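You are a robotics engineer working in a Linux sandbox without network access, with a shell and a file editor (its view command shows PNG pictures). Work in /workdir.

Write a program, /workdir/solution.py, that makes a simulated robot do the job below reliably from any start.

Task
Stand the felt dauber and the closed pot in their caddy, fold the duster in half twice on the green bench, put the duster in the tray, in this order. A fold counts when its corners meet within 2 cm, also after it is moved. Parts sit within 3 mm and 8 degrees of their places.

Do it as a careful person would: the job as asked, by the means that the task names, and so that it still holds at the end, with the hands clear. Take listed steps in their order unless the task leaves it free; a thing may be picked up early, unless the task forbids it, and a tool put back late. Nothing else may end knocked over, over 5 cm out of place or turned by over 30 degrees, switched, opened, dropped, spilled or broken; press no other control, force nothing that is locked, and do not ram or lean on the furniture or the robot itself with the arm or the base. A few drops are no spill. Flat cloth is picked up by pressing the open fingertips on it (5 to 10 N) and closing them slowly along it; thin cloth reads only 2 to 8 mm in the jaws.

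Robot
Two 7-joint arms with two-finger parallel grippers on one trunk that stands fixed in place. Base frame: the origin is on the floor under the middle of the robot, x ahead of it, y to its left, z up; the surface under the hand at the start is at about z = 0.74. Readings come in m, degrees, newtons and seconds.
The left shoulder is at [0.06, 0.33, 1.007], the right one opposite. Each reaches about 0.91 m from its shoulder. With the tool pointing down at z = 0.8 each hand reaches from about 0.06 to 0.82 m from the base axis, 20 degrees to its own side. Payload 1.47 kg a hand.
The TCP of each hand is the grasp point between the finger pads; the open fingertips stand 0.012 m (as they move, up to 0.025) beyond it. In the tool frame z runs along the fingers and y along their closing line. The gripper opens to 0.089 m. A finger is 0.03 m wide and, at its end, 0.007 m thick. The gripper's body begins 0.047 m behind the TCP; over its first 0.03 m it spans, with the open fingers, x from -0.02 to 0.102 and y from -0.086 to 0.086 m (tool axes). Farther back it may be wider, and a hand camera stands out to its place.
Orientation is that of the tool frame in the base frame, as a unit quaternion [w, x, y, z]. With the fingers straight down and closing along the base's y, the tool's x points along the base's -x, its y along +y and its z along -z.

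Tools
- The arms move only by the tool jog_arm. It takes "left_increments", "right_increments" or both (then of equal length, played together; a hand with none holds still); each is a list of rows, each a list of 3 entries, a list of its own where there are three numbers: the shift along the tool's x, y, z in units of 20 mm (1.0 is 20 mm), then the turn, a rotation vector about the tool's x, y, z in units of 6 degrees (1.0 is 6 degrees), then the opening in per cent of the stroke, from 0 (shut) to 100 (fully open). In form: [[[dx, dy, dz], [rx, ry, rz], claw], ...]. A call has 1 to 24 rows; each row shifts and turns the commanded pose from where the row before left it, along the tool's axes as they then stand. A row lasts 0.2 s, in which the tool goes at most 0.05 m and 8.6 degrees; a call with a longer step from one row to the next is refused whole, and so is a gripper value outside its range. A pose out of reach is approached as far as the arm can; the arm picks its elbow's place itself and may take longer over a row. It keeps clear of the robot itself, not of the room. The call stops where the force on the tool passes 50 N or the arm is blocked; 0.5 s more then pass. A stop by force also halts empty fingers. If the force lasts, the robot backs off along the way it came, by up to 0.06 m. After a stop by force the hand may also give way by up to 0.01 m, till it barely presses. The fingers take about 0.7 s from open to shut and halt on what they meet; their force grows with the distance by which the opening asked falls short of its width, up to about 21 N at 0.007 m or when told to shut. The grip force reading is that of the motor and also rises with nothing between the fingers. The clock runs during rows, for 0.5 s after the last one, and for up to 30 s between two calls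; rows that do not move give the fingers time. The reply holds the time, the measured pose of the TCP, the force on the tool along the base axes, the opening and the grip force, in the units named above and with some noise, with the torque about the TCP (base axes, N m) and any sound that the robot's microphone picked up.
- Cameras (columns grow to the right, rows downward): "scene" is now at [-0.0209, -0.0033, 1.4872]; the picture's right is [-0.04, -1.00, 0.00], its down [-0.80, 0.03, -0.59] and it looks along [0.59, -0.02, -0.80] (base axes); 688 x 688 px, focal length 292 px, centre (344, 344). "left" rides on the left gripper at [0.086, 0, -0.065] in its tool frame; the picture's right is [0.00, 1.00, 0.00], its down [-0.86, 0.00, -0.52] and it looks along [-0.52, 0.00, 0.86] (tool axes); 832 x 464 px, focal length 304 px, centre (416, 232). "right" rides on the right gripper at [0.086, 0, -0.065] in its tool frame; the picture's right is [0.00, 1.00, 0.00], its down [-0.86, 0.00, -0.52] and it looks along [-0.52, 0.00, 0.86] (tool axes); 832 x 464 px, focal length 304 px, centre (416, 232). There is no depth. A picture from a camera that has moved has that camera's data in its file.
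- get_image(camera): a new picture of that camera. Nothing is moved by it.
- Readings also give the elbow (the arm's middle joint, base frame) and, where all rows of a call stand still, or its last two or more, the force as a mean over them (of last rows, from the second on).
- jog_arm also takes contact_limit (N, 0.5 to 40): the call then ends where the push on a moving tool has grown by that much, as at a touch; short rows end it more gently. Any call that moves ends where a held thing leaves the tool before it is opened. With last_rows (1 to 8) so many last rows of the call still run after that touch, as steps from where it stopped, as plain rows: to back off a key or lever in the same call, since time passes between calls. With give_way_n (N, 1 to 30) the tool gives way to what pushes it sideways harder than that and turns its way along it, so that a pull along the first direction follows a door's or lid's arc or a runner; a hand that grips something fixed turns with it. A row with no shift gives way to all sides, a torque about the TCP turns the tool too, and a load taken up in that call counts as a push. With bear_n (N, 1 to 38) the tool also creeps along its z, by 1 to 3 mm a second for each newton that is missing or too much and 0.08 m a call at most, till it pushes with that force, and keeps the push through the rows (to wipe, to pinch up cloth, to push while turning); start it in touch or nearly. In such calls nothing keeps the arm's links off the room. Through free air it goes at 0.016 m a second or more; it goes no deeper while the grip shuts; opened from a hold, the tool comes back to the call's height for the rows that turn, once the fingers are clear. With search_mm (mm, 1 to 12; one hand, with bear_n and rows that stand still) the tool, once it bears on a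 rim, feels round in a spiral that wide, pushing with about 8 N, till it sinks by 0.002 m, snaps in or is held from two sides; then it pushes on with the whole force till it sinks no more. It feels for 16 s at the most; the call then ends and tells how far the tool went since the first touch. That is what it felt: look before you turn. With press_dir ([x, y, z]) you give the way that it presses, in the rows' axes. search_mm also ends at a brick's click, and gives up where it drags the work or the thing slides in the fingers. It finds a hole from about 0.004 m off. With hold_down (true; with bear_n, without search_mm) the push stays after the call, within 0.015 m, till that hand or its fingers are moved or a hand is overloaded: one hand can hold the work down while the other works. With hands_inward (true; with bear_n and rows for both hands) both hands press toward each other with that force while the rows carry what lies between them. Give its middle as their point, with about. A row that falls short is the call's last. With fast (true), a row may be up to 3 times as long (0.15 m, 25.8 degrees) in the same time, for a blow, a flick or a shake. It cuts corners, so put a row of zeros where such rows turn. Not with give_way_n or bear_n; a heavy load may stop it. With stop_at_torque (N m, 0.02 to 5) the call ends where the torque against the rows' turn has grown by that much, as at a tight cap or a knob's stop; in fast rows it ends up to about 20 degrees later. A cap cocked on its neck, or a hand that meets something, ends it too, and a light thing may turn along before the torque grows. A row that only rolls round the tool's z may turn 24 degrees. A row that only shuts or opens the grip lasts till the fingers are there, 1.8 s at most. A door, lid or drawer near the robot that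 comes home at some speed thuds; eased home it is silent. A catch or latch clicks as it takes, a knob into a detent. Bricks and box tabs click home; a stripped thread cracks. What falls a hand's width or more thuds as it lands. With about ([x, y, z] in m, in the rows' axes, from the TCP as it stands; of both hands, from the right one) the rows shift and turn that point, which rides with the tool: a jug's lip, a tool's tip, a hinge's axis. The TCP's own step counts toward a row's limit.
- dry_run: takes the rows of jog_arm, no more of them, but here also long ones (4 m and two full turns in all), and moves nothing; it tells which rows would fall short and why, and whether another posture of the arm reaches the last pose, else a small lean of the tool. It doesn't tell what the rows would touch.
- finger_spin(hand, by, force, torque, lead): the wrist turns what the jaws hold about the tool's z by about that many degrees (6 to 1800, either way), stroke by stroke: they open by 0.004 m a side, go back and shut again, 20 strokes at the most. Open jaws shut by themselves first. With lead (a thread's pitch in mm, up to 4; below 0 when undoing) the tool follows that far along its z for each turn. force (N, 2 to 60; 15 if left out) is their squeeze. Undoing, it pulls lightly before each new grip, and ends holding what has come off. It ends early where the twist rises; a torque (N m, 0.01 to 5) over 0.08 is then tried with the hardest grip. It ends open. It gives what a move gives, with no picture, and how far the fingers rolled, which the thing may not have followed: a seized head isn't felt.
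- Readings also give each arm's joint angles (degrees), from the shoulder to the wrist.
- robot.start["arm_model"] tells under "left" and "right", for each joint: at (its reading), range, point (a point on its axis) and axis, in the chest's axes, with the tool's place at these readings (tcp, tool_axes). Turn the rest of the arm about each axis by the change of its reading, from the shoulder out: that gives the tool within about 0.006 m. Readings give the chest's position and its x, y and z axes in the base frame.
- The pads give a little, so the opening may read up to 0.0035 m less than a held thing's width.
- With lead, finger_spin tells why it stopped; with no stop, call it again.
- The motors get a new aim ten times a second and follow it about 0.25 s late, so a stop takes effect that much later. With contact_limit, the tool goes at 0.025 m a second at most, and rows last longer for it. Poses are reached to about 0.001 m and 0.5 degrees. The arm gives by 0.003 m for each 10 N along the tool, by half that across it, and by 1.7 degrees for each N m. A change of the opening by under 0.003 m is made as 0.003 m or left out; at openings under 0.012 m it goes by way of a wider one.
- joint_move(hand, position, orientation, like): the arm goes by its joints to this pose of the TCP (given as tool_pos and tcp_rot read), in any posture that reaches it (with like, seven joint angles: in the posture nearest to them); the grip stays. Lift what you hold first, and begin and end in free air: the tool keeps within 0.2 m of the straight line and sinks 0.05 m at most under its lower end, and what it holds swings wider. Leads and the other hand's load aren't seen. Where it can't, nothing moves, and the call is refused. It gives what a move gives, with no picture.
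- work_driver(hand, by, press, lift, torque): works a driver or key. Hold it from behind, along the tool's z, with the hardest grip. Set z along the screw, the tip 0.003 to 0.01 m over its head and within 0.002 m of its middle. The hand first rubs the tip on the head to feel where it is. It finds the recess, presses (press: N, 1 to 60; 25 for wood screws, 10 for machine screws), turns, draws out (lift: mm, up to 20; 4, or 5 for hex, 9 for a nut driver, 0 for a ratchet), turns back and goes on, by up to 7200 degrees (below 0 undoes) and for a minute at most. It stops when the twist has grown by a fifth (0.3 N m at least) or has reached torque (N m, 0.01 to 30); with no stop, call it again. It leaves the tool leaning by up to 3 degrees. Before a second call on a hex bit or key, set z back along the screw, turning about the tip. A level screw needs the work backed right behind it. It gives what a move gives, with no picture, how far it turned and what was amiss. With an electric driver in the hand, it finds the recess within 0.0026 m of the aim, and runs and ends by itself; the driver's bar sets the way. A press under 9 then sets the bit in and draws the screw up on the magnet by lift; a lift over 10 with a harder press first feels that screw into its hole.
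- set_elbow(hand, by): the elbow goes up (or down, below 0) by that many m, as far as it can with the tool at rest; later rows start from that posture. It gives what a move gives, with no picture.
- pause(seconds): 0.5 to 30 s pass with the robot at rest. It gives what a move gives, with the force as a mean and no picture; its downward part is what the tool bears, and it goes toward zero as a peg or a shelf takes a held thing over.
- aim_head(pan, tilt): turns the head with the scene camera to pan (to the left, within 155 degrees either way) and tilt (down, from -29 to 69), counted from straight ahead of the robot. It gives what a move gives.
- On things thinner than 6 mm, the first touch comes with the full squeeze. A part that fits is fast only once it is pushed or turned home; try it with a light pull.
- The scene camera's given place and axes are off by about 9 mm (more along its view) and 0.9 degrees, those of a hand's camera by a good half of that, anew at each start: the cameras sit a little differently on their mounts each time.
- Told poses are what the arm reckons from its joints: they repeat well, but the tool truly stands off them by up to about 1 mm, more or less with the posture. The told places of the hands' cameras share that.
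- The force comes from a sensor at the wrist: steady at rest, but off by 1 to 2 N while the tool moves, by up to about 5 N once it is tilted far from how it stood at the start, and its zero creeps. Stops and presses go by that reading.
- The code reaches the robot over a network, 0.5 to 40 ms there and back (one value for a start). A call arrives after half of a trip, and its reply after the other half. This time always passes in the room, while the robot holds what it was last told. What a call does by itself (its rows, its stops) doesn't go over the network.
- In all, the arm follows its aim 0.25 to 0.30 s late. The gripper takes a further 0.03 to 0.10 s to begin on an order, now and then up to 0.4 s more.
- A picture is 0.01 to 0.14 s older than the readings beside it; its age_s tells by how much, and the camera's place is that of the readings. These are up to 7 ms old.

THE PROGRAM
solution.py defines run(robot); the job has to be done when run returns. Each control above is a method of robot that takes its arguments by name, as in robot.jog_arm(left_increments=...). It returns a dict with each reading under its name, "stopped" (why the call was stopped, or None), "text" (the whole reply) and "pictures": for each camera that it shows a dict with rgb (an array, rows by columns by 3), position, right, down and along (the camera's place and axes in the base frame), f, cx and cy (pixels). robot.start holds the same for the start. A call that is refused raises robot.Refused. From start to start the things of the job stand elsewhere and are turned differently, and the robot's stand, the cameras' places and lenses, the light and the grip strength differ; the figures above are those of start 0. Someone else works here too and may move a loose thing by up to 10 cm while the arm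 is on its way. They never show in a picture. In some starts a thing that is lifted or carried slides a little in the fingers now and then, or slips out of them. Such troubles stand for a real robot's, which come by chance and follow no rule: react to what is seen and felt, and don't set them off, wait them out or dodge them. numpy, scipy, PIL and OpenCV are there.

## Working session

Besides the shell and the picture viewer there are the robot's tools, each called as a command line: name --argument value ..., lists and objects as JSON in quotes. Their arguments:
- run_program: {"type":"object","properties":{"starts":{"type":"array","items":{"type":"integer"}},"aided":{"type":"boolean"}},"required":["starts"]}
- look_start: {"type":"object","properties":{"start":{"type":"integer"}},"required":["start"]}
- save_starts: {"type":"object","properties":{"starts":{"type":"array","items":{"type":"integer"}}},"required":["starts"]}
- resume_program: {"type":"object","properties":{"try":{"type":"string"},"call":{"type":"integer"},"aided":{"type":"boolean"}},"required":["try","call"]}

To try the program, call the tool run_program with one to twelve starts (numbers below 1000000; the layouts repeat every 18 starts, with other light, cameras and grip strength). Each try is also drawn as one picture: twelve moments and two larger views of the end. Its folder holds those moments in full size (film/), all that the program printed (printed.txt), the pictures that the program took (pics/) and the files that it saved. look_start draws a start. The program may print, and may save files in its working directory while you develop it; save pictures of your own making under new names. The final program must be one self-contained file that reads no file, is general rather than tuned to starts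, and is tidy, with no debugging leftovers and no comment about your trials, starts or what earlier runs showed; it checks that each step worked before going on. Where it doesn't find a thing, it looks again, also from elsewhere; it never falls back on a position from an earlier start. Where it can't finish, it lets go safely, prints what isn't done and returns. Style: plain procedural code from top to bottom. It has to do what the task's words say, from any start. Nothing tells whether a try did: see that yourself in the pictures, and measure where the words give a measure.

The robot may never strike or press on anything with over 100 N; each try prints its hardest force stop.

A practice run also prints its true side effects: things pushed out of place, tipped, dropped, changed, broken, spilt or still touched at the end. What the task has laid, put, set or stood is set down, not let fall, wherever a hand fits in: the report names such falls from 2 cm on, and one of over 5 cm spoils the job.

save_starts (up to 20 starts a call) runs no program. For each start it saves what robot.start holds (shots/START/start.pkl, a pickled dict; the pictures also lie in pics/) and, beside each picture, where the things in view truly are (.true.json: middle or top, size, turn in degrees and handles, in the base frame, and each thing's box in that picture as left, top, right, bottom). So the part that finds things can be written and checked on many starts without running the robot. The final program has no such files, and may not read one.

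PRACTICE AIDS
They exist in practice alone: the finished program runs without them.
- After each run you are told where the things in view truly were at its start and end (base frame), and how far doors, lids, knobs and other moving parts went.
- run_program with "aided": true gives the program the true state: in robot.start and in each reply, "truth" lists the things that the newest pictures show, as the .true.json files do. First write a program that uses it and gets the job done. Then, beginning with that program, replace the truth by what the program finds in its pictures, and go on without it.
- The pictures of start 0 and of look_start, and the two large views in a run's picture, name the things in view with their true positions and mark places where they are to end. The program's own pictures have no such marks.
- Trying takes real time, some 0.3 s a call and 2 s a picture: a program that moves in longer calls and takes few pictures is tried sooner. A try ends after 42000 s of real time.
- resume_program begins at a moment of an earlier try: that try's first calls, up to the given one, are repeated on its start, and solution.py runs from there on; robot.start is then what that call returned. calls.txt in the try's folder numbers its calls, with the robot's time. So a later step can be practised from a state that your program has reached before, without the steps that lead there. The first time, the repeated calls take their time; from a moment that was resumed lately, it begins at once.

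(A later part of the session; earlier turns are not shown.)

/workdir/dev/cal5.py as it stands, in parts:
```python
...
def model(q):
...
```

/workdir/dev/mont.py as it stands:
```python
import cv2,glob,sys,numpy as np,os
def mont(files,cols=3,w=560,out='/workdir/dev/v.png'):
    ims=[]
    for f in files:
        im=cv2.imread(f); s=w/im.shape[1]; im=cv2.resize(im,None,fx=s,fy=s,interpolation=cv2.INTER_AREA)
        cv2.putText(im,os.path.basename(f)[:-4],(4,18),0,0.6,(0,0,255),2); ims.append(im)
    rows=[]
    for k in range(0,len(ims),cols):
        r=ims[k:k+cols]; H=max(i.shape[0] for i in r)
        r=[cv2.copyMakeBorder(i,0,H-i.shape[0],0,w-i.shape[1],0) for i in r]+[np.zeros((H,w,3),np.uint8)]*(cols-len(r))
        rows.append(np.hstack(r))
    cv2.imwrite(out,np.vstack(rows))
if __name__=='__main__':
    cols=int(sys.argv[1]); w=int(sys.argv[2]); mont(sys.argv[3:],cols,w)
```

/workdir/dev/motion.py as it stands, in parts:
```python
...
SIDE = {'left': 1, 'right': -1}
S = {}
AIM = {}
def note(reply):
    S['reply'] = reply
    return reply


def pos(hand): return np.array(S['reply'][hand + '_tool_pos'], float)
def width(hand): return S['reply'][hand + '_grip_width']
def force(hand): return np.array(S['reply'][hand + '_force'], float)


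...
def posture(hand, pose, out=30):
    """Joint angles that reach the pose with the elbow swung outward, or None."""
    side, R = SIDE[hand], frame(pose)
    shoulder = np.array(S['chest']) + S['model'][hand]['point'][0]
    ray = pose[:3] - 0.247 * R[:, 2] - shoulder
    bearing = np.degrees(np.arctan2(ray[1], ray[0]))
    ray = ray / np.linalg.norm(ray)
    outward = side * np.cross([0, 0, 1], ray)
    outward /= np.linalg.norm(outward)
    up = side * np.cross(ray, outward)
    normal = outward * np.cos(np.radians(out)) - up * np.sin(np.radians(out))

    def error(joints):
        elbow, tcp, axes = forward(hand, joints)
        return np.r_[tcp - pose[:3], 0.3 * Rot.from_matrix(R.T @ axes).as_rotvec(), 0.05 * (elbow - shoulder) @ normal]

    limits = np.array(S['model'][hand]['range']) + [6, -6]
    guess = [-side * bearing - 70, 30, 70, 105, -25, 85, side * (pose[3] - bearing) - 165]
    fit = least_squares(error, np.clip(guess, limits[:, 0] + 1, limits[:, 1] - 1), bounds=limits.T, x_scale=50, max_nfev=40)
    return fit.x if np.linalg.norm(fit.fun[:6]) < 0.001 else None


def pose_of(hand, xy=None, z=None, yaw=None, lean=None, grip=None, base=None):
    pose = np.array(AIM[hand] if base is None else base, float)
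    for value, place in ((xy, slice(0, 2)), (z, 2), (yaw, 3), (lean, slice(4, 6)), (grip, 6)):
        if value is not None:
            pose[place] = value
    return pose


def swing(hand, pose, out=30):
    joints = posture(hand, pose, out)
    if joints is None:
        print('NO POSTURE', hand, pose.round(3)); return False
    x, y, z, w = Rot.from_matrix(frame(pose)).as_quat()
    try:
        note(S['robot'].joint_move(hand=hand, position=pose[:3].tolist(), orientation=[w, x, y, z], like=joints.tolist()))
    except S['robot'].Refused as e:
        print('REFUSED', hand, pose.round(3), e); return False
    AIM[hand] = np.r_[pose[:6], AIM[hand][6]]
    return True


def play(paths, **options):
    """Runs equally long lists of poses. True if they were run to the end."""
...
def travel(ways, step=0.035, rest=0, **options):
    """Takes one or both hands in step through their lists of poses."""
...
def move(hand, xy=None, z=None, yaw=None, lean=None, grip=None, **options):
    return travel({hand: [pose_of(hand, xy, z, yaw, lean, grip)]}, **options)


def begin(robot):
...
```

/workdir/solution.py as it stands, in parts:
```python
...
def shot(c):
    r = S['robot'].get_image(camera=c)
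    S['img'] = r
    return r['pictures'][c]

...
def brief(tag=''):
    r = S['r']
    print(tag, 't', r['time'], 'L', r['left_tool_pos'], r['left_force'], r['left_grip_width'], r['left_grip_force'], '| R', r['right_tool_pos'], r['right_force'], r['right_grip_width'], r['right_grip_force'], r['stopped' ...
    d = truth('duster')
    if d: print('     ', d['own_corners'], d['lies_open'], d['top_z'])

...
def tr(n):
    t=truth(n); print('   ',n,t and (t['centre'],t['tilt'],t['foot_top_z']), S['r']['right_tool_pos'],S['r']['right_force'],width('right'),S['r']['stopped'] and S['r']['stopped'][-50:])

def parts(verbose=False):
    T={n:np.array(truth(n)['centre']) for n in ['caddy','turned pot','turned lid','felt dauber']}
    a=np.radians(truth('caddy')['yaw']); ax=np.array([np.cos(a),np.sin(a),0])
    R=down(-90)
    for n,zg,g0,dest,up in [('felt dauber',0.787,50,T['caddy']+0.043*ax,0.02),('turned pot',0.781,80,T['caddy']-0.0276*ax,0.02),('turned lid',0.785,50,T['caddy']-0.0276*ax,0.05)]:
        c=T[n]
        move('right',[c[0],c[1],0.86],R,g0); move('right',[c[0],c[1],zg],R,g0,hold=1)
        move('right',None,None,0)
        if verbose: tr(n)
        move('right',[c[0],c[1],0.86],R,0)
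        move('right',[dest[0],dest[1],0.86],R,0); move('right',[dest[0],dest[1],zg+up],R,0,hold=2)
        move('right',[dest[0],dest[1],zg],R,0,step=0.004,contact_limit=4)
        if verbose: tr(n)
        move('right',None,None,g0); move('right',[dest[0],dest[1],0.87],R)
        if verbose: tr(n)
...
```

```bash
cd /workdir; python3 - <<'EOF'
s=open('dev/motion.py').read()
s=s.replace("""    limits = np.array(S['model'][hand]['range']) + [6, -6]
""","""    limits = np.array(S['model'][hand]['range']) + [6, -6]
    limits[1, 0] = 0
""")
open('dev/motion.py','w').write(s)
EOF
cat > dev/dbg.py <<'EOF'

def shot(c):
    r = S['robot'].get_image(camera=c)
    S['img'] = r
    return r['pictures'][c]

def truth(name, r=None):
    t = (r or S['reply']).get('truth')
    if isinstance(t, dict): t = t.get('things', t)
    for x in t or []:
        if x['name'] == name: return x

def brief(tag=''):
    r = S['reply']
    f = lambda v, k=1000: ' '.join('%d' % round(x * k) for x in v)
    d = truth('duster')
    print(tag, 't%.0f' % r['time'], ' | '.join('%s F %s w%.1f' % (f(pos(h)), ' '.join('%.1f' % x for x in force(h)), width(h) * 1000) for h in SIDE), '||', ', '.join(f(c) for c in d['own_corners']) + ' %.2f' % d['lies_open'] if d else '')

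def dproject(p, P):
    P = np.atleast_2d(P) - np.array(p['position'])
    z = P @ np.array(p['along'])
    return np.stack([p['cx'] + p['f'] * (P @ np.array(p['right'])) / z, p['cy'] + p['f'] * (P @ np.array(p['down'])) / z], 1)

DBG = []
def tile(im, tag):
    cv2.putText(im, str(tag), (4, 16), 0, 0.55, (0, 0, 255), 2)
    DBG.append(cv2.resize(im, (400, 400)))
    r = DBG + [np.zeros((400, 400, 3), np.uint8)] * (-len(DBG) % 4)
    cv2.imwrite('dbg.jpg', np.vstack([np.hstack(r[k:k + 4]) for k in range(0, len(r), 4)]))

def snap(cam, tag, c=None, half=0.25, raw=False):
    p = shot(cam); d = truth('duster', S['img']); res = half / 200
    if c is None: c = d['centre']
    n = 400; g = (np.arange(n) - n / 2) * res
    if raw:
        im = p['rgb'][:, :, ::-1]; h, w = im.shape[:2]
        if raw is True: im = cv2.resize(im[:, (w - h) // 2:(w + h) // 2], (n, n), interpolation=cv2.INTER_AREA)
        else:
            u = dproject(p, c)[0]; k = 2 * raw / n
            im = cv2.warpAffine(im, np.array([[k, 0, u[0] - raw], [0, k, u[1] - raw]]), (n, n), flags=cv2.INTER_CUBIC | cv2.WARP_INVERSE_MAP)
    else:
        X = c[0] - g[:, None] + 0 * g[None, :]; Y = c[1] - g[None, :] + 0 * g[:, None]
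        uv = dproject(p, np.stack([X.ravel(), Y.ravel(), np.full(X.size, 0.742)], 1)).astype(np.float32)
        im = cv2.remap(p['rgb'], uv[:, 0].reshape(n, n), uv[:, 1].reshape(n, n), cv2.INTER_LINEAR)[:, :, ::-1].copy()
        for k, q in enumerate(d['own_corners'] if d else []):
            u = (int(n / 2 - (q[1] - c[1]) / res), int(n / 2 - (q[0] - c[0]) / res))
            cv2.circle(im, u, 3, (255, 0, 0), 1); cv2.putText(im, str(k), (u[0] + 5, u[1]), 0, 0.5, (255, 0, 0), 1)
    tile(im, str(tag) + (' %.2f' % d['lies_open'] if d else ''))
    return p

def tr(n):
    t=truth(n); print('   ',n,t and (t['centre'],t['tilt'],t['foot_top_z']), pos('right'),force('right'),width('right'))

def parts(verbose=False):
    T={n:np.array(truth(n)['centre']) for n in ['caddy','turned pot','turned lid','felt dauber']}
    a=np.radians(truth('caddy')['yaw']); ax=np.array([np.cos(a),np.sin(a),0]); h='right'
    swing(h,pose_of(h,(0.42,-0.2),1.0,-90))
    for n,zg,g0,dest,up in [('felt dauber',0.787,50,T['caddy']+0.043*ax,0.02),('turned pot',0.781,80,T['caddy']-0.0276*ax,0.02),('turned lid',0.785,50,T['caddy']-0.0276*ax,0.05)]:
        c=T[n]
        travel({h:[pose_of(h,c[:2],0.88,grip=g0),pose_of(h,c[:2],zg,grip=g0)]},rest=1)
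        move(h,grip=0)
        travel({h:[pose_of(h,z=0.86),pose_of(h,dest[:2],0.86),pose_of(h,dest[:2],zg+up)]},rest=2)
        move(h,z=zg,step=0.004,contact_limit=4)
        if verbose: tr(n)
        move(h,grip=g0); move(h,z=0.88)
        if verbose: tr(n)

def pinch(h, g0=50, z=0.74, n=8, bear=7):
    move(h, z=z+0.035, grip=g0)
    move(h, z=z+0.005, step=0.005, contact_limit=3)
    p=AIM[h]
    play({h: [p]*2 + [pose_of(h,grip=g0*(1-k/n)) for k in range(1,n+1)] + [pose_of(h,grip=0)]*2}, bear_n=bear); brief('pinched')
EOF
cat > dev/mk.sh <<'EOF'
#!/bin/sh
cd /workdir; cat dev/motion.py dev/model.py dev/dbg.py dev/$1.py > solution.py
EOF
chmod +x dev/mk.sh
cat > dev/e7.py <<'EOF'
def run(robot):
    begin(robot)
    d=truth('duster'); b=truth('green bench')['top']; x0=b[0]-.34; y1=b[1]+.64
    swing('left',pose_of('left',(0.4,0.3),1.0,90)); brief('sw'); print(S['reply']['left_joint angles'],S['reply']['text'][:200])
    parts()
    C=np.array(d['corners'])[:,:2]; a=np.array(d['own_corners'][1][:2])
    f=C[np.argmax(np.linalg.norm(C-a,axis=1))]; m=np.array(d['centre'][:2])
    A=a+0.025*(m-a)/np.linalg.norm(m-a); B=f+0.025*(m-f)/np.linalg.norm(m-f)
    th=np.degrees(np.arctan2(*(A-B)[::-1]))
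    print(A,B,th)
    swing('right',pose_of('right',B-[0,0.25],0.95,th))
    swing('left',pose_of('left',A,0.92,180+th),45)
    snap('left','start',half=0.15)
    pinch('left')
    snap('left','pinched',raw=True)
    move('right',B,0.9)
    pinch('right')
    snap('right','pinched',raw=True)
    yc=y1-0.17; xc=max(x0+0.025,0.32)+0.15
    mid=(A+B)/2; r=np.linalg.norm(A-B)/2
    L=[pose_of('left',z=0.82)];R=[pose_of('right',z=0.82)]
    for k in range(1,7):
        t=k/6; an=th+(90-th)*t; u=np.array([np.cos(np.radians(an)),np.sin(np.radians(an))]); c=mid+(np.array([xc,yc])-mid)*t; z=0.82+0.26*t
        L.append(pose_of('left',c+r*u,z,180+an)); R.append(pose_of('right',c-r*u,z,th+(20-th)*t))
    travel({'left':L,'right':R},0.03); brief('turned')
    snap('scene','hang',c=(xc,yc,0.95),raw=150)
    for k in range(7):
        r+=0.01
        travel({'left':[pose_of('left',(xc,yc+r))],'right':[pose_of('right',(xc,yc-r))]},0.005,rest=2); brief('r%.3f'%r)
        if force('right')[1]-force('left')[1]>4: break
    snap('scene','taut',c=(xc,yc,0.95),raw=150)
    r-=0.005
    W=[(xc+0.17,1.06,30,0),(xc+0.15,1.0,30,0),(xc-0.14,0.78,0,0)]
    way=lambda W:{h:[pose_of(h,(x,yc+s*r),z,lean=(l,0),grip=g) for x,z,l,g in W] for h,s in SIDE.items()}
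    travel(way(W),0.025); brief('laid')
    travel(way([(xc-0.14,0.772,0,0),(xc-0.14,0.772,0,50),(xc-0.14,0.9,0,50)]),0.025); brief('open')
    move('right',(0.35,-0.25),1.0)
    move('left',(xc+0.03,yc),1.05,grip=100)
    snap('left','laid')
EOF
dev/mk.sh e7
```

```text
(no output)
```

run_program --starts '[1,3]' --aided true

```text
start 1: the program ran to its end; ended at 87 s after 46 calls; force stops 0; side effects: none; picture: runs/010_start1/film.png
truly, at the start (base frame, m): caddy middle [0.397, -0.249, 0.748], turned -96.0 degrees; turned pot middle [0.304, -0.088, 0.759], turned -106.0 degrees; turned lid middle [0.295, -0.236, 0.756], turned -151.0 degrees; felt dauber middle [0.398, -0.358, 0.767], turned 32.0 degrees; duster middle [0.403, 0.031, 0.756], its own corners [[0.436, 0.053, 0.741], [0.491, -0.007, 0.764], [0.294, -0.011, 0.741], [0.383, 0.107, 0.741]], 26% lying open; green bench top [0.59, -0.37, 0.74], turned 180.0 degrees; tray top [0.581, -0.246, 0.745], turned -82.0 degrees; maple pillar middle [0.362, -0.471, 0.822], turned -90.0 degrees; maple pillar middle [0.362, -0.423, 0.822], turned -90.0 degrees; maple pillar middle [0.362, -0.519, 0.822], turned -90.0 degrees; maple pillar middle [0.362, -0.567, 0.822], turned -90.0 degrees; vane wheel middle [0.528, -0.48, 0.763], turned -90.0 degrees; red candle middle [0.308, -0.423, 0.78], turned -90.0 degrees; pillar rack middle [0.335, -0.495, 0.752], turned -90.0 degrees; pyramid base middle [0.495, -0.69, 0.755], turned -90.0 degrees; tray middle [0.581, -0.246, 0.755], turned -82.0 degrees
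truly, at the end (base frame, m): caddy middle [0.397, -0.249, 0.748], turned -96.0 degrees; turned pot middle [0.4, -0.222, 0.763], turned -106.0 degrees; turned lid middle [0.4, -0.221, 0.79], turned -148.0 degrees; felt dauber middle [0.393, -0.292, 0.771], turned 32.0 degrees; duster middle [0.425, 0.073, 0.744], its own corners [[0.595, 0.201, 0.741], [0.298, 0.243, 0.741], [0.366, -0.039, 0.741], [0.536, -0.099, 0.741]], 79% lying open; green bench top [0.59, -0.37, 0.74], turned 180.0 degrees; tray top [0.581, -0.246, 0.745], turned -82.0 degrees; maple pillar middle [0.362, -0.423, 0.822], turned -90.0 degrees; maple pillar middle [0.362, -0.471, 0.822], turned -90.0 degrees; red candle middle [0.308, -0.423, 0.78], turned -90.0 degrees; red candle middle [0.308, -0.471, 0.78], turned -90.0 degrees; maple pillar middle [0.362, -0.519, 0.822], turned -90.0 degrees; tray middle [0.581, -0.246, 0.755], turned -82.0 degrees; pillar rack middle [0.335, -0.495, 0.752], turned -90.0 degrees; red candle middle [0.308, -0.519, 0.78], turned -90.0 degrees; maple pillar middle [0.362, -0.567, 0.822], turned -90.0 degrees
truly, parts that move: postal carton right wall turns from 90 (shut) to 0 (open) degrees: 2 at the start, 2 to 2 on the way, 2 at the end; postal carton right bottom flap turns from 90 (shut) to 0 (open) degrees: -0 at the start, -0 to -0 on the way, -0 at the end; postal carton back wall turns from 90 (shut) to 0 (open) degrees: 178 at the start, 178 to 178 on the way, 178 at the end; postal carton back bottom flap turns from 90 (shut) to 0 (open) degrees: 0 at the start, 0 to 0 on the way, 0 at the end; postal carton back top flap turns from 90 (shut) to 0 (open) degrees: 0 at the start, 0 to 0 on the way, 0 at the end
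sw t4 401 300 1000 F 0.1 0.0 -0.4 w88.7 | 448 -454 1079 F -0.1 0.0 0.5 w88.7 || 436 53 741, 491 -7 764, 294 -11 741, 383 107 741 0.26
[-117.0, 40.6, 134.3, 134.9, -28.4, 77.7, -58.2] time: 3.7
left_tool_pos: [0.4007, 0.2998, 1.0002]
left_tcp_rot: [0.0, -0.707, 0.707, 0.0]
left_force: [0.1, 0.0, -0.4]
left_torque: [0.0, 0.02, 0.0]
left_grip_width: 0.0887
left_grip_force: 0.1
left_j
[0.46804844 0.0029109 ] [ 0.30802087 -0.04002787] 15.019878361551598
pinched t55 469 0 773 F 1.2 -1.7 7.4 w2.7 | 308 -290 950 F 0.1 -0.4 0.3 w44.7 || 441 45 740, 491 6 757, 293 -10 741, 382 107 741 0.26
pinched t64 470 0 775 F 0.3 -0.8 4.0 w2.0 | 309 -38 766 F -0.6 0.8 7.0 w12.0 || 440 45 740, 492 5 761, 297 -25 740, 382 107 741 0.25
turned t67 470 182 1080 F -0.3 -0.3 -0.4 w1.5 | 470 15 1076 F 0.3 -0.5 0.5 w12.0 || 527 149 806, 471 206 1065, 454 9 1021, 479 7 820 0.13
r0.093 t69 470 193 1080 F -0.1 0.0 0.0 w1.5 | 471 5 1076 F 0.0 0.2 -0.1 w12.0 || 514 145 805, 471 217 1065, 454 -1 1021, 480 -4 820 0.12
r0.103 t70 470 203 1080 F 0.1 -0.3 0.1 w1.5 | 471 -4 1076 F 0.1 0.0 0.2 w12.0 || 535 148 809, 471 226 1065, 455 -12 1021, 474 -12 820 0.12
r0.113 t72 470 213 1080 F 0.0 -0.5 -0.1 w1.5 | 471 -15 1076 F 0.0 0.8 0.4 w12.0 || 546 132 811, 471 236 1065, 458 -32 1023, 465 -29 823 0.13
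r0.123 t73 470 222 1080 F -0.1 -1.1 -0.1 w1.5 | 471 -24 1076 F 0.2 0.8 0.1 w12.0 || 549 149 810, 470 246 1065, 457 -38 1022, 459 -19 823 0.13
r0.133 t74 470 232 1080 F 0.2 -3.0 0.2 w1.5 | 470 -34 1076 F -0.1 2.6 0.4 w12.0 || 537 197 809, 471 256 1064, 455 -44 1023, 448 -25 825 0.12
laid t80 330 228 780 F 0.3 -1.1 0.6 w1.5 | 330 -31 777 F 0.4 0.6 0.7 w12.0 || 595 201 741, 330 252 764, 335 -49 752, 535 -98 741 0.73
open t83 330 228 901 F 0.1 0.1 -0.1 w44.0 | 330 -31 897 F 0.2 0.2 0.3 w44.7 || 595 201 741, 298 243 741, 366 -39 741, 536 -99 741 0.79

start 3: the program ran to its end; ended at 88 s after 47 calls; force stops 0; side effects: none; picture: runs/010_start3/film.png
truly, at the start (base frame, m): caddy middle [0.4, -0.1, 0.748], turned -90.0 degrees; turned pot middle [0.301, -0.05, 0.759], turned 38.0 degrees; turned lid middle [0.372, 0.063, 0.756], turned -110.0 degrees; felt dauber middle [0.384, -0.203, 0.767], turned 22.0 degrees; duster middle [0.463, 0.233, 0.756], its own corners [[0.508, 0.251, 0.741], [0.549, 0.168, 0.761], [0.335, 0.225, 0.741], [0.469, 0.322, 0.741]], 29% lying open; green bench top [0.59, -0.22, 0.74], turned 180.0 degrees; tray top [0.589, -0.086, 0.745], turned -80.0 degrees; maple pillar middle [0.362, -0.273, 0.822], turned -90.0 degrees; maple pillar middle [0.362, -0.321, 0.822], turned -90.0 degrees; maple pillar middle [0.362, -0.369, 0.822], turned -90.0 degrees; red candle middle [0.308, -0.273, 0.78], turned -90.0 degrees; red candle middle [0.308, -0.321, 0.78], turned -90.0 degrees; maple pillar middle [0.362, -0.417, 0.822], turned -90.0 degrees; vane wheel middle [0.528, -0.33, 0.763], turned -90.0 degrees; pillar rack middle [0.335, -0.345, 0.752], turned -90.0 degrees; red candle middle [0.308, -0.369, 0.78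], turned -90.0 degrees
truly, at the end (base frame, m): caddy middle [0.4, -0.1, 0.748], turned -90.0 degrees; turned pot middle [0.4, -0.073, 0.763], turned 39.0 degrees; turned lid middle [0.4, -0.073, 0.79], turned -110.0 degrees; felt dauber middle [0.399, -0.142, 0.771], turned 22.0 degrees; duster middle [0.411, 0.219, 0.744], its own corners [[0.564, 0.362, 0.741], [0.308, 0.364, 0.77], [0.335, 0.083, 0.741], [0.521, 0.049, 0.741]], 70% lying open; green bench top [0.59, -0.22, 0.74], turned 180.0 degrees; tray top [0.589, -0.086, 0.745], turned -80.0 degrees; maple pillar middle [0.362, -0.273, 0.822], turned -90.0 degrees; maple pillar middle [0.362, -0.321, 0.822], turned -90.0 degrees; maple pillar middle [0.362, -0.369, 0.822], turned -90.0 degrees; red candle middle [0.308, -0.273, 0.78], turned -90.0 degrees; red candle middle [0.308, -0.321, 0.78], turned -90.0 degrees; maple pillar middle [0.362, -0.417, 0.822], turned -90.0 degrees; red candle middle [0.308, -0.369, 0.78], turned -90.0 degrees; pillar rack middle [0.335, -0.345, 0.752], turned -90.0 degrees; red candle middle [0.308, -0.417, 0.78], turned -90.0 degrees
truly, parts that move: postal carton back bottom flap turns from 90 (shut) to 0 (open) degrees: 0 at the start, 0 to 0 on the way, 0 at the end; postal carton back wall turns from 90 (shut) to 0 (open) degrees: 178 at the start, 178 to 178 on the way, 178 at the end; postal carton back top flap turns from 90 (shut) to 0 (open) degrees: 0 at the start, 0 to 0 on the way, 0 at the end
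sw t5 399 300 1000 F -0.1 -0.2 -0.1 w88.8 | 426 -183 1051 F -0.1 -0.1 0.1 w88.8 || 508 251 741, 549 168 761, 335 225 741, 469 322 741 0.29
[-117.1, 41.1, 134.4, 135.2, -28.7, 77.7, -58.4] time: 5.0
left_tool_pos: [0.3993, 0.3003, 1.0]
left_tcp_rot: [0.0, -0.705, 0.709, -0.002]
left_force: [-0.1, -0.2, -0.1]
left_torque: [0.02, -0.02, 0.0]
left_grip_width: 0.0888
left_grip_force: 0.2
le
[0.5290558  0.18307411] [0.34648993 0.19055705] -2.3471035563896754
pinched t50 530 183 767 F -0.1 1.4 7.0 w1.6 | 346 -59 950 F 0.4 0.1 -0.1 w44.9 || 515 244 741, 550 162 743, 333 223 741, 469 322 741 0.29
pinched t64 530 183 767 F 0.1 0.1 1.2 w1.6 | 347 192 767 F 0.3 1.3 5.9 w5.3 || 515 244 741, 550 162 741, 329 204 740, 469 322 741 0.28
turned t67 469 342 1080 F 0.0 0.3 0.0 w1.2 | 471 158 1076 F 0.3 -0.1 -0.3 w1.9 || 460 395 829, 450 349 1020, 442 146 1015, 409 128 823 0.15
r0.101 t68 470 351 1080 F 0.2 -0.1 -0.4 w1.2 | 470 148 1076 F 0.2 0.1 -0.3 w1.9 || 464 397 825, 453 358 1018, 441 137 1014, 409 126 821 0.14
r0.111 t70 470 361 1081 F 0.2 0.0 -0.3 w1.2 | 470 138 1075 F 0.2 0.1 -0.2 w1.9 || 470 397 822, 455 368 1018, 441 129 1014, 413 114 820 0.13
r0.121 t71 470 371 1081 F 0.1 -0.1 -0.1 w1.2 | 470 128 1075 F -0.1 0.0 -0.1 w1.9 || 476 396 820, 456 375 1015, 442 120 1014, 416 107 820 0.13
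r0.131 t72 470 381 1080 F 0.2 0.1 -0.2 w1.2 | 470 118 1075 F 0.2 0.3 -0.2 w1.9 || 480 391 817, 442 379 1020, 442 110 1013, 419 102 819 0.13
r0.141 t74 470 391 1080 F 0.2 -0.4 -0.4 w1.2 | 470 109 1075 F 0.4 0.3 -0.2 w1.9 || 478 389 814, 463 375 1080, 442 101 1013, 424 95 818 0.12
r0.151 t75 470 399 1080 F 0.4 -4.4 -0.4 w1.2 | 469 101 1076 F -0.3 4.1 0.0 w2.4 || 487 382 816, 473 382 1076, 446 94 1013, 427 90 819 0.12
laid t81 330 396 780 F 0.4 -2.2 -0.1 w1.2 | 330 103 777 F 0.4 2.1 2.4 w1.9 || 566 362 741, 338 379 774, 330 84 741, 521 50 741 0.69
open t84 329 396 900 F -0.1 0.1 0.0 w43.9 | 330 103 896 F 0.4 0.1 0.0 w44.4 || 564 362 741, 308 364 770, 335 83 741, 521 49 741 0.70
```

```bash
cd /workdir; python3 dev/mont.py 1 1500 runs/010_start1/dbg.jpg runs/010_start3/dbg.jpg
```

```text
(no output)
```

View /workdir/dev/v.png

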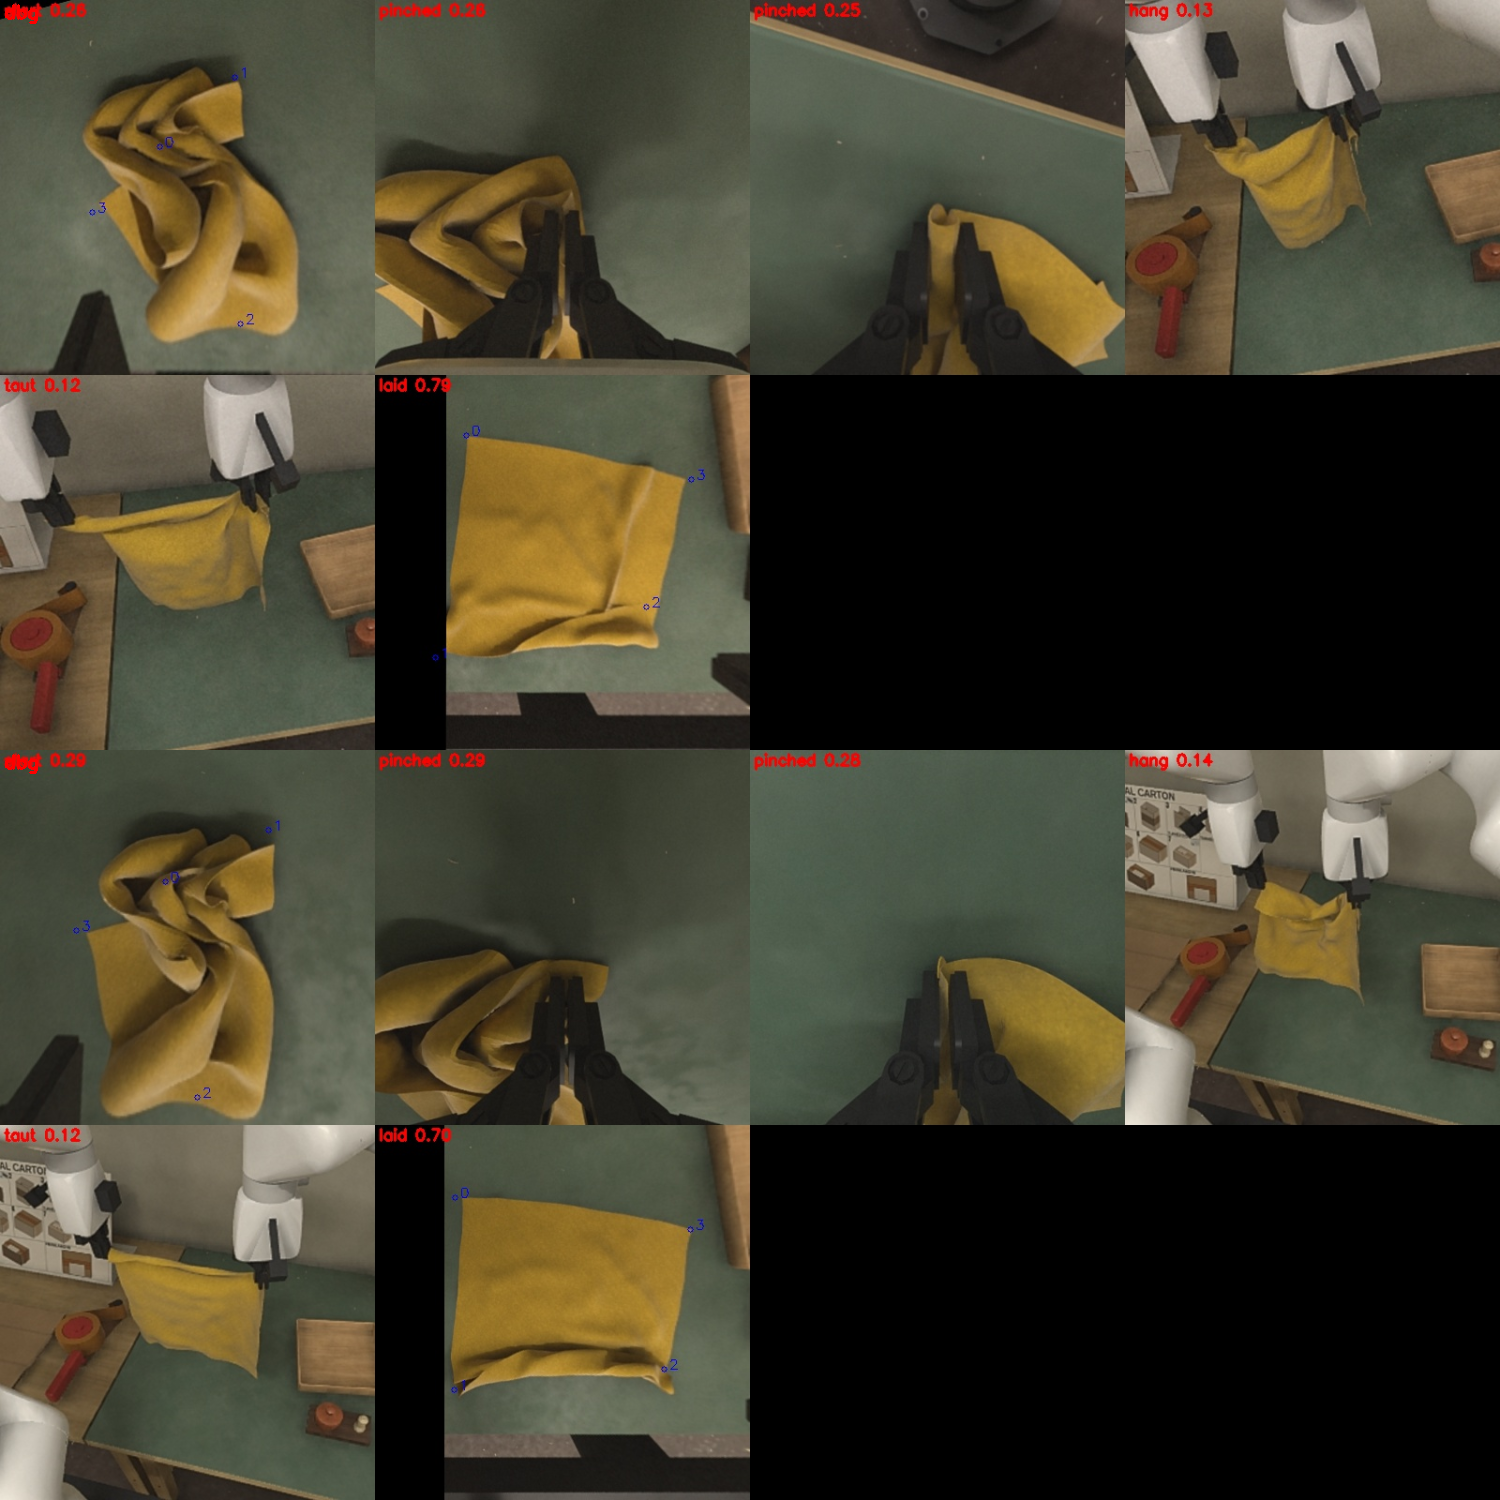

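```bash
cd /workdir; tail -3 runs/010_start1/calls.txt runs/010_start3/calls.txt 2>/dev/null || (tail -n3 runs/010_start1/calls.txt; tail -n3 runs/010_start3/calls.txt); cat >> dev/dbg.py <<'EOF'

def unit(v): return np.asarray(v,float)/np.linalg.norm(v)
def corners(): return np.array(truth('duster')['own_corners'])[:,:2]
def both(f): return {h:f(h,s) for h,s in SIDE.items()}
def pinch2(hands, g0=35, z=0.74, n=6, bear=7, shift=None):
    travel({h:[pose_of(h,z=z+0.033,grip=g0)] for h in hands})
    travel({h:[pose_of(h,z=z+0.02)] for h in hands}, step=0.005, contact_limit=3)
    sh=lambda h,t: AIM[h][:2]+(t*shift[h] if shift else 0)
    play({h: [AIM[h]]*2 + [pose_of(h,sh(h,k/n),grip=g0*(1-k/n)) for k in range(1,n+1)] + [pose_of(h,sh(h,1),grip=0)]*2 for h in hands}, bear_n=bear); brief('pinched')
EOF
cat > dev/e8.py <<'EOF'
def run(robot):
    begin(robot); note(robot.pause(seconds=0.5))
    b=truth('green bench')['top']; x0=b[0]-.34; y1=b[1]+.64
    yc=y1-0.17; xc=max(x0+0.025,0.32)+0.15
    C=corners(); alongx = y1<0.3
    e=unit(C[0]-C[3]); n=np.array([-e[1],e[0]]); th=np.degrees(np.arctan2(e[1],e[0]))-90
    a,b=(0.022,0.015) if alongx else (0.015,0.022)
    P={'left':C[0]+a*n-b*e,'right':C[3]+a*n+b*e}
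    for h,s in SIDE.items(): swing(h,pose_of(h,P[h],0.9,s*(270 if alongx else 180)+th))
    pinch2(SIDE)
    snap('left','pinched',raw=True); snap('right','pinched',raw=True)
    r=np.linalg.norm(P['left']-P['right'])/2-0.015
    way=lambda W:both(lambda h,s:[pose_of(h,(x,yc+s*r),z,s*(270 if alongx else 180),lean=(l,0),grip=g) for x,z,l,g in W])
    travel(way([(xc+0.05,0.85,0,0),(xc-0.1,1.07,0,0)])); brief('up')
    travel(both(lambda h,s:[pose_of(h,(xc-0.1,yc+s*0.2))]),step=0.005,contact_limit=2.5); brief('taut')
    r=(pos('left')[1]-pos('right')[1])/2-0.004
    snap('scene','taut',c=(xc-0.1,yc,0.95),raw=150)
    travel(way([(xc-0.17,1.06,0,0),(xc-0.15,1.02,0,0),(xc+0.135,0.78,0,0)]),0.025); brief('laid')
    travel(way([(xc+0.135,0.772,0,0),(xc+0.135,0.772,0,50),(xc+0.135,0.9,0,50)]),0.025); brief('open')
    def view(tag):
        move('right',(0.45,-0.25),0.95)
        swing('left',pose_of('left',(xc+0.03,yc),1.05,180))
        snap('left',tag)
    view('laid')
    C=corners()
    e=unit(C[0]+C[1]-C[3]-C[2]); th=np.degrees(np.arctan2(e[1],e[0]))-90
    P={'left':(C[0]+C[1])/2-0.016*e,'right':(C[2]+C[3])/2+0.016*e}
    for h,s in SIDE.items(): swing(h,pose_of(h,P[h],0.9,s*270+th))
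    pinch2(SIDE)
    snap('left','pinched',raw=True); snap('right','pinched',raw=True)
    n=np.array([-e[1],e[0]])
    way=lambda W:both(lambda h,s:[pose_of(h,P[h]+x*n,z,grip=g) for x,z,g in W])
    travel(way([(0,0.925,0)]),0.02); brief('up')
    snap('scene','hang',c=(xc,yc,0.85),raw=120); snap('left','hang',raw=True)
    travel(way([(-0.08,0.925,0),(-0.07,0.895,0),(0.06,0.775,0)]),0.02); brief('laid')
    travel(way([(0.06,0.772,0),(0.06,0.772,40),(0.06,0.9,40)]),0.02); brief('open')
    view('fold1')
EOF
dev/mk.sh e8
```

```text
44 85.0 s jog_arm
45 87.3 s jog_arm
46 87.3 s get_image
45 86.3 s jog_arm
46 88.5 s jog_arm
47 88.5 s get_image
```

resume_program --try "010_start1" --call 46 --aided true

```text
start 1: the program ran to its end; ended at 151 s after 31 calls; force stops 1, the hardest at 58 N; side effects: none; picture: runs/011_start1/film.png
truly, at the start (base frame, m): caddy middle [0.397, -0.249, 0.748], turned -96.0 degrees; turned pot middle [0.304, -0.088, 0.759], turned -106.0 degrees; turned lid middle [0.295, -0.236, 0.756], turned -151.0 degrees; felt dauber middle [0.398, -0.358, 0.767], turned 32.0 degrees; duster middle [0.403, 0.031, 0.756], its own corners [[0.436, 0.053, 0.741], [0.491, -0.007, 0.764], [0.294, -0.011, 0.741], [0.383, 0.107, 0.741]], 26% lying open; green bench top [0.59, -0.37, 0.74], turned 180.0 degrees; tray top [0.581, -0.246, 0.745], turned -82.0 degrees; maple pillar middle [0.362, -0.471, 0.822], turned -90.0 degrees; maple pillar middle [0.362, -0.423, 0.822], turned -90.0 degrees; maple pillar middle [0.362, -0.519, 0.822], turned -90.0 degrees; maple pillar middle [0.362, -0.567, 0.822], turned -90.0 degrees; vane wheel middle [0.528, -0.48, 0.763], turned -90.0 degrees; red candle middle [0.308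, -0.423, 0.78], turned -90.0 degrees; pillar rack middle [0.335, -0.495, 0.752], turned -90.0 degrees; pyramid base middle [0.495, -0.69, 0.755], turned -90.0 degrees; tray middle [0.581, -0.246, 0.755], turned -82.0 degrees
truly, at the end (base frame, m): caddy middle [0.397, -0.249, 0.748], turned -96.0 degrees; turned pot middle [0.4, -0.222, 0.763], turned -106.0 degrees; turned lid middle [0.4, -0.221, 0.79], turned -148.0 degrees; felt dauber middle [0.393, -0.292, 0.771], turned 32.0 degrees; duster middle [0.441, -0.055, 0.756], its own corners [[0.507, -0.047, 0.742], [0.359, 0.029, 0.741], [0.474, -0.122, 0.741], [0.551, -0.079, 0.741]], 27% lying open; green bench top [0.59, -0.37, 0.74], turned 180.0 degrees; tray top [0.573, -0.254, 0.745], turned -81.0 degrees; maple pillar middle [0.362, -0.423, 0.822], turned -90.0 degrees; tray middle [0.573, -0.254, 0.755], turned -81.0 degrees; maple pillar middle [0.362, -0.471, 0.822], turned -90.0 degrees; red candle middle [0.308, -0.423, 0.78], turned -90.0 degrees; vane wheel middle [0.528, -0.48, 0.763], turned -90.0 degrees; maple pillar middle [0.362, -0.519, 0.822], turned -90.0 degrees; red candle middle [0.308, -0.471, 0.78], turned -90.0 degrees; pillar rack middle [0.335, -0.495, 0.752], turned -90.0 degrees; red candle middle [0.308, -0.519, 0.78], turned -90.0 degrees
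truly, parts that move: postal carton right wall turns from 90 (shut) to 0 (open) degrees: 2 at the start, 2 to 2 on the way, 2 at the end; postal carton right bottom flap turns from 90 (shut) to 0 (open) degrees: -0 at the start, -0 to -0 on the way, -0 at the end; postal carton back wall turns from 90 (shut) to 0 (open) degrees: 178 at the start, 178 to 178 on the way, 178 at the end; postal carton back bottom flap turns from 90 (shut) to 0 (open) degrees: 0 at the start, 0 to 0 on the way, 0 at the end; postal carton back top flap turns from 90 (shut) to 0 (open) degrees: 0 at the start, 0 to 0 on the way, 0 at the end
pinched t104 572 190 766 F 0.5 -0.4 6.4 w0.0 | 518 -80 766 F -0.3 -0.3 7.9 w1.3 || 592 198 742, 295 242 742, 360 -48 741, 530 -94 740 0.81
up t107 369 220 1066 F -0.1 0.0 -0.2 w0.0 | 370 -24 1066 F 0.0 -0.4 0.5 w1.3 || 404 -7 767, 363 136 744, 369 -120 786, 389 -19 1030 0.22
taut t110 369 298 1067 F 0.0 0.0 0.2 w0.0 | 370 -100 1067 F 0.2 -0.2 0.2 w1.3 || 415 -63 770, 345 74 744, 373 -186 781, 390 -95 1031 0.23
laid t115 604 295 776 F 0.1 -0.3 0.1 w0.0 | 605 -95 777 F 0.1 0.1 0.6 w1.3 || 425 -61 741, 366 63 744, 380 -175 741, 621 -91 741 0.37
open t118 603 296 896 F 0.3 0.2 -0.4 w44.7 | 605 -96 895 F 0.1 0.3 -0.2 w44.5 || 424 -61 742, 366 63 744, 383 -174 741, 611 -94 741 0.37
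pinched t139 406 -13 766 F 0.5 0.4 7.0 w2.0 | 488 -121 766 F -0.4 -0.9 6.8 w2.7 || 425 -60 742, 383 60 749, 387 -175 741, 585 -104 742 0.32
up t141 404 -12 921 F 0.3 -0.2 -0.3 w2.0 | 488 -122 921 F -0.4 0.0 0.3 w1.5 || 490 -51 742, 392 53 873, 461 -153 741, 510 -74 776 0.19
laid t145 355 -47 770 F 0.3 -0.1 0.3 w2.0 | 450 -150 794 F 3.2 1.6 45.8 w1.5 || 508 -48 742, 347 24 746, 477 -121 741, 549 -74 741 0.26
STOP stopped in row 2 (right hand): the force on the tool passed its limit at 58 N (the readings are from after the stop); the commanded pose is now the me
open t146 356 -47 769 F 0.1 -0.1 0.0 w36.0 | 451 -151 794 F -3.0 -2.6 8.1 w2.0 || 508 -48 742, 356 35 741, 474 -122 741, 551 -79 741 0.26
```

resume_program --try "010_start3" --call 47 --aided true

```text
start 3: the program ran to its end; ended at 147 s after 31 calls; force stops 0; side effects: none; picture: runs/012_start3/film.png
truly, at the start (base frame, m): caddy middle [0.4, -0.1, 0.748], turned -90.0 degrees; turned pot middle [0.301, -0.05, 0.759], turned 38.0 degrees; turned lid middle [0.372, 0.063, 0.756], turned -110.0 degrees; felt dauber middle [0.384, -0.203, 0.767], turned 22.0 degrees; duster middle [0.463, 0.233, 0.756], its own corners [[0.508, 0.251, 0.741], [0.549, 0.168, 0.761], [0.335, 0.225, 0.741], [0.469, 0.322, 0.741]], 29% lying open; green bench top [0.59, -0.22, 0.74], turned 180.0 degrees; tray top [0.589, -0.086, 0.745], turned -80.0 degrees; maple pillar middle [0.362, -0.273, 0.822], turned -90.0 degrees; maple pillar middle [0.362, -0.321, 0.822], turned -90.0 degrees; maple pillar middle [0.362, -0.369, 0.822], turned -90.0 degrees; red candle middle [0.308, -0.273, 0.78], turned -90.0 degrees; red candle middle [0.308, -0.321, 0.78], turned -90.0 degrees; maple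 pillar middle [0.362, -0.417, 0.822], turned -90.0 degrees; vane wheel middle [0.528, -0.33, 0.763], turned -90.0 degrees; pillar rack middle [0.335, -0.345, 0.752], turned -90.0 degrees; red candle middle [0.308, -0.369, 0.78], turned -90.0 degrees
truly, at the end (base frame, m): caddy middle [0.4, -0.1, 0.748], turned -90.0 degrees; turned pot middle [0.4, -0.073, 0.763], turned 39.0 degrees; turned lid middle [0.4, -0.073, 0.79], turned -110.0 degrees; felt dauber middle [0.399, -0.142, 0.771], turned 22.0 degrees; duster middle [0.433, 0.295, 0.751], its own corners [[0.463, 0.442, 0.741], [0.492, 0.426, 0.741], [0.37, 0.192, 0.742], [0.546, 0.153, 0.741]], 46% lying open; green bench top [0.59, -0.22, 0.74], turned 180.0 degrees; tray top [0.588, -0.095, 0.745], turned -81.0 degrees; maple pillar middle [0.362, -0.273, 0.822], turned -90.0 degrees; maple pillar middle [0.362, -0.321, 0.822], turned -90.0 degrees; maple pillar middle [0.362, -0.369, 0.822], turned -90.0 degrees; vane wheel middle [0.528, -0.33, 0.763], turned -90.0 degrees; red candle middle [0.308, -0.273, 0.78], turned -90.0 degrees; maple pillar middle [0.362, -0.417, 0.822], turned -90.0 degrees; red candle middle [0.308, -0.321, 0.78], turned -90.0 degrees; pillar rack middle [0.335, -0.345, 0.752], turned -90.0 degrees; red candle middle [0.308, -0.369, 0.78], turned -90.0 degrees
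truly, parts that move: postal carton right wall turns from 90 (shut) to 0 (open) degrees: 2 at the start, 2 to 2 on the way, 2 at the end; postal carton back bottom flap turns from 90 (shut) to 0 (open) degrees: 0 at the start, 0 to 0 on the way, 0 at the end; postal carton back wall turns from 90 (shut) to 0 (open) degrees: 178 at the start, 178 to 178 on the way, 178 at the end; postal carton back top flap turns from 90 (shut) to 0 (open) degrees: 0 at the start, 0 to 0 on the way, 0 at the end; postal carton right bottom flap turns from 90 (shut) to 0 (open) degrees: -0 at the start, -0 to -0 on the way, -0 at the end; postal carton right top flap turns from 90 (shut) to 0 (open) degrees: -0 at the start, -0 to -0 on the way, -0 at the end
pinched t103 548 341 766 F 0.1 -1.3 6.5 w0.0 | 510 75 766 F 0.8 1.3 6.4 w0.0 || 565 344 740, 303 365 770, 349 77 742, 523 67 740 0.72
up t106 370 372 1066 F 0.4 0.2 -0.2 w0.0 | 371 128 1065 F 0.6 -0.4 -0.3 w0.0 || 566 357 741, 283 361 761, 342 78 746, 529 52 741 0.76
taut t110 370 450 1067 F 0.1 -0.1 -0.3 w0.0 | 371 50 1065 F 0.0 -0.1 0.0 w0.0 || 566 357 741, 283 361 761, 342 78 746, 529 52 741 0.76
laid t114 604 447 776 F 0.4 0.0 -0.4 w0.0 | 604 52 774 F 0.3 0.4 0.5 w0.0 || 566 357 741, 283 361 761, 342 78 746, 529 52 741 0.76
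open t117 604 447 896 F 0.3 -0.3 -0.2 w43.9 | 605 53 894 F 0.1 -0.1 0.2 w43.9 || 566 357 741, 283 361 761, 342 78 746, 529 52 741 0.76
pinched t134 426 343 766 F -1.5 0.0 9.6 w1.6 | 435 82 766 F -0.6 0.0 6.4 w0.0 || 553 367 741, 290 370 765, 349 79 748, 530 57 741 0.75
up t136 423 344 923 F 0.5 -0.3 -0.3 w1.6 | 436 80 921 F 0.3 -0.2 0.0 w0.0 || 436 428 790, 429 418 758, 359 148 747, 547 147 741 0.47
laid t140 364 342 773 F 0.3 0.0 0.0 w1.6 | 375 77 771 F -0.1 -0.1 0.0 w0.0 || 451 438 741, 479 427 741, 370 190 742, 546 153 741 0.46
open t142 364 342 898 F 0.3 -0.7 0.0 w35.5 | 376 77 897 F 0.5 -0.2 -0.2 w36.0 || 463 442 741, 492 426 741, 370 192 742, 546 153 741 0.46
```

```bash
cd /workdir; python3 dev/mont.py 1 1500 runs/011_start1/dbg.jpg runs/012_start3/dbg.jpg; cat runs/012_start3/calls.txt | sed -n 1,12p
```

```text
1 5.0 s joint_move
2 9.4 s joint_move
3 11.5 s jog_arm
4 12.7 s jog_arm
5 15.0 s jog_arm
6 16.7 s jog_arm
7 17.6 s jog_arm
8 18.7 s jog_arm
9 20.9 s jog_arm
10 22.5 s jog_arm
11 25.0 s jog_arm
12 26.7 s jog_arm
```

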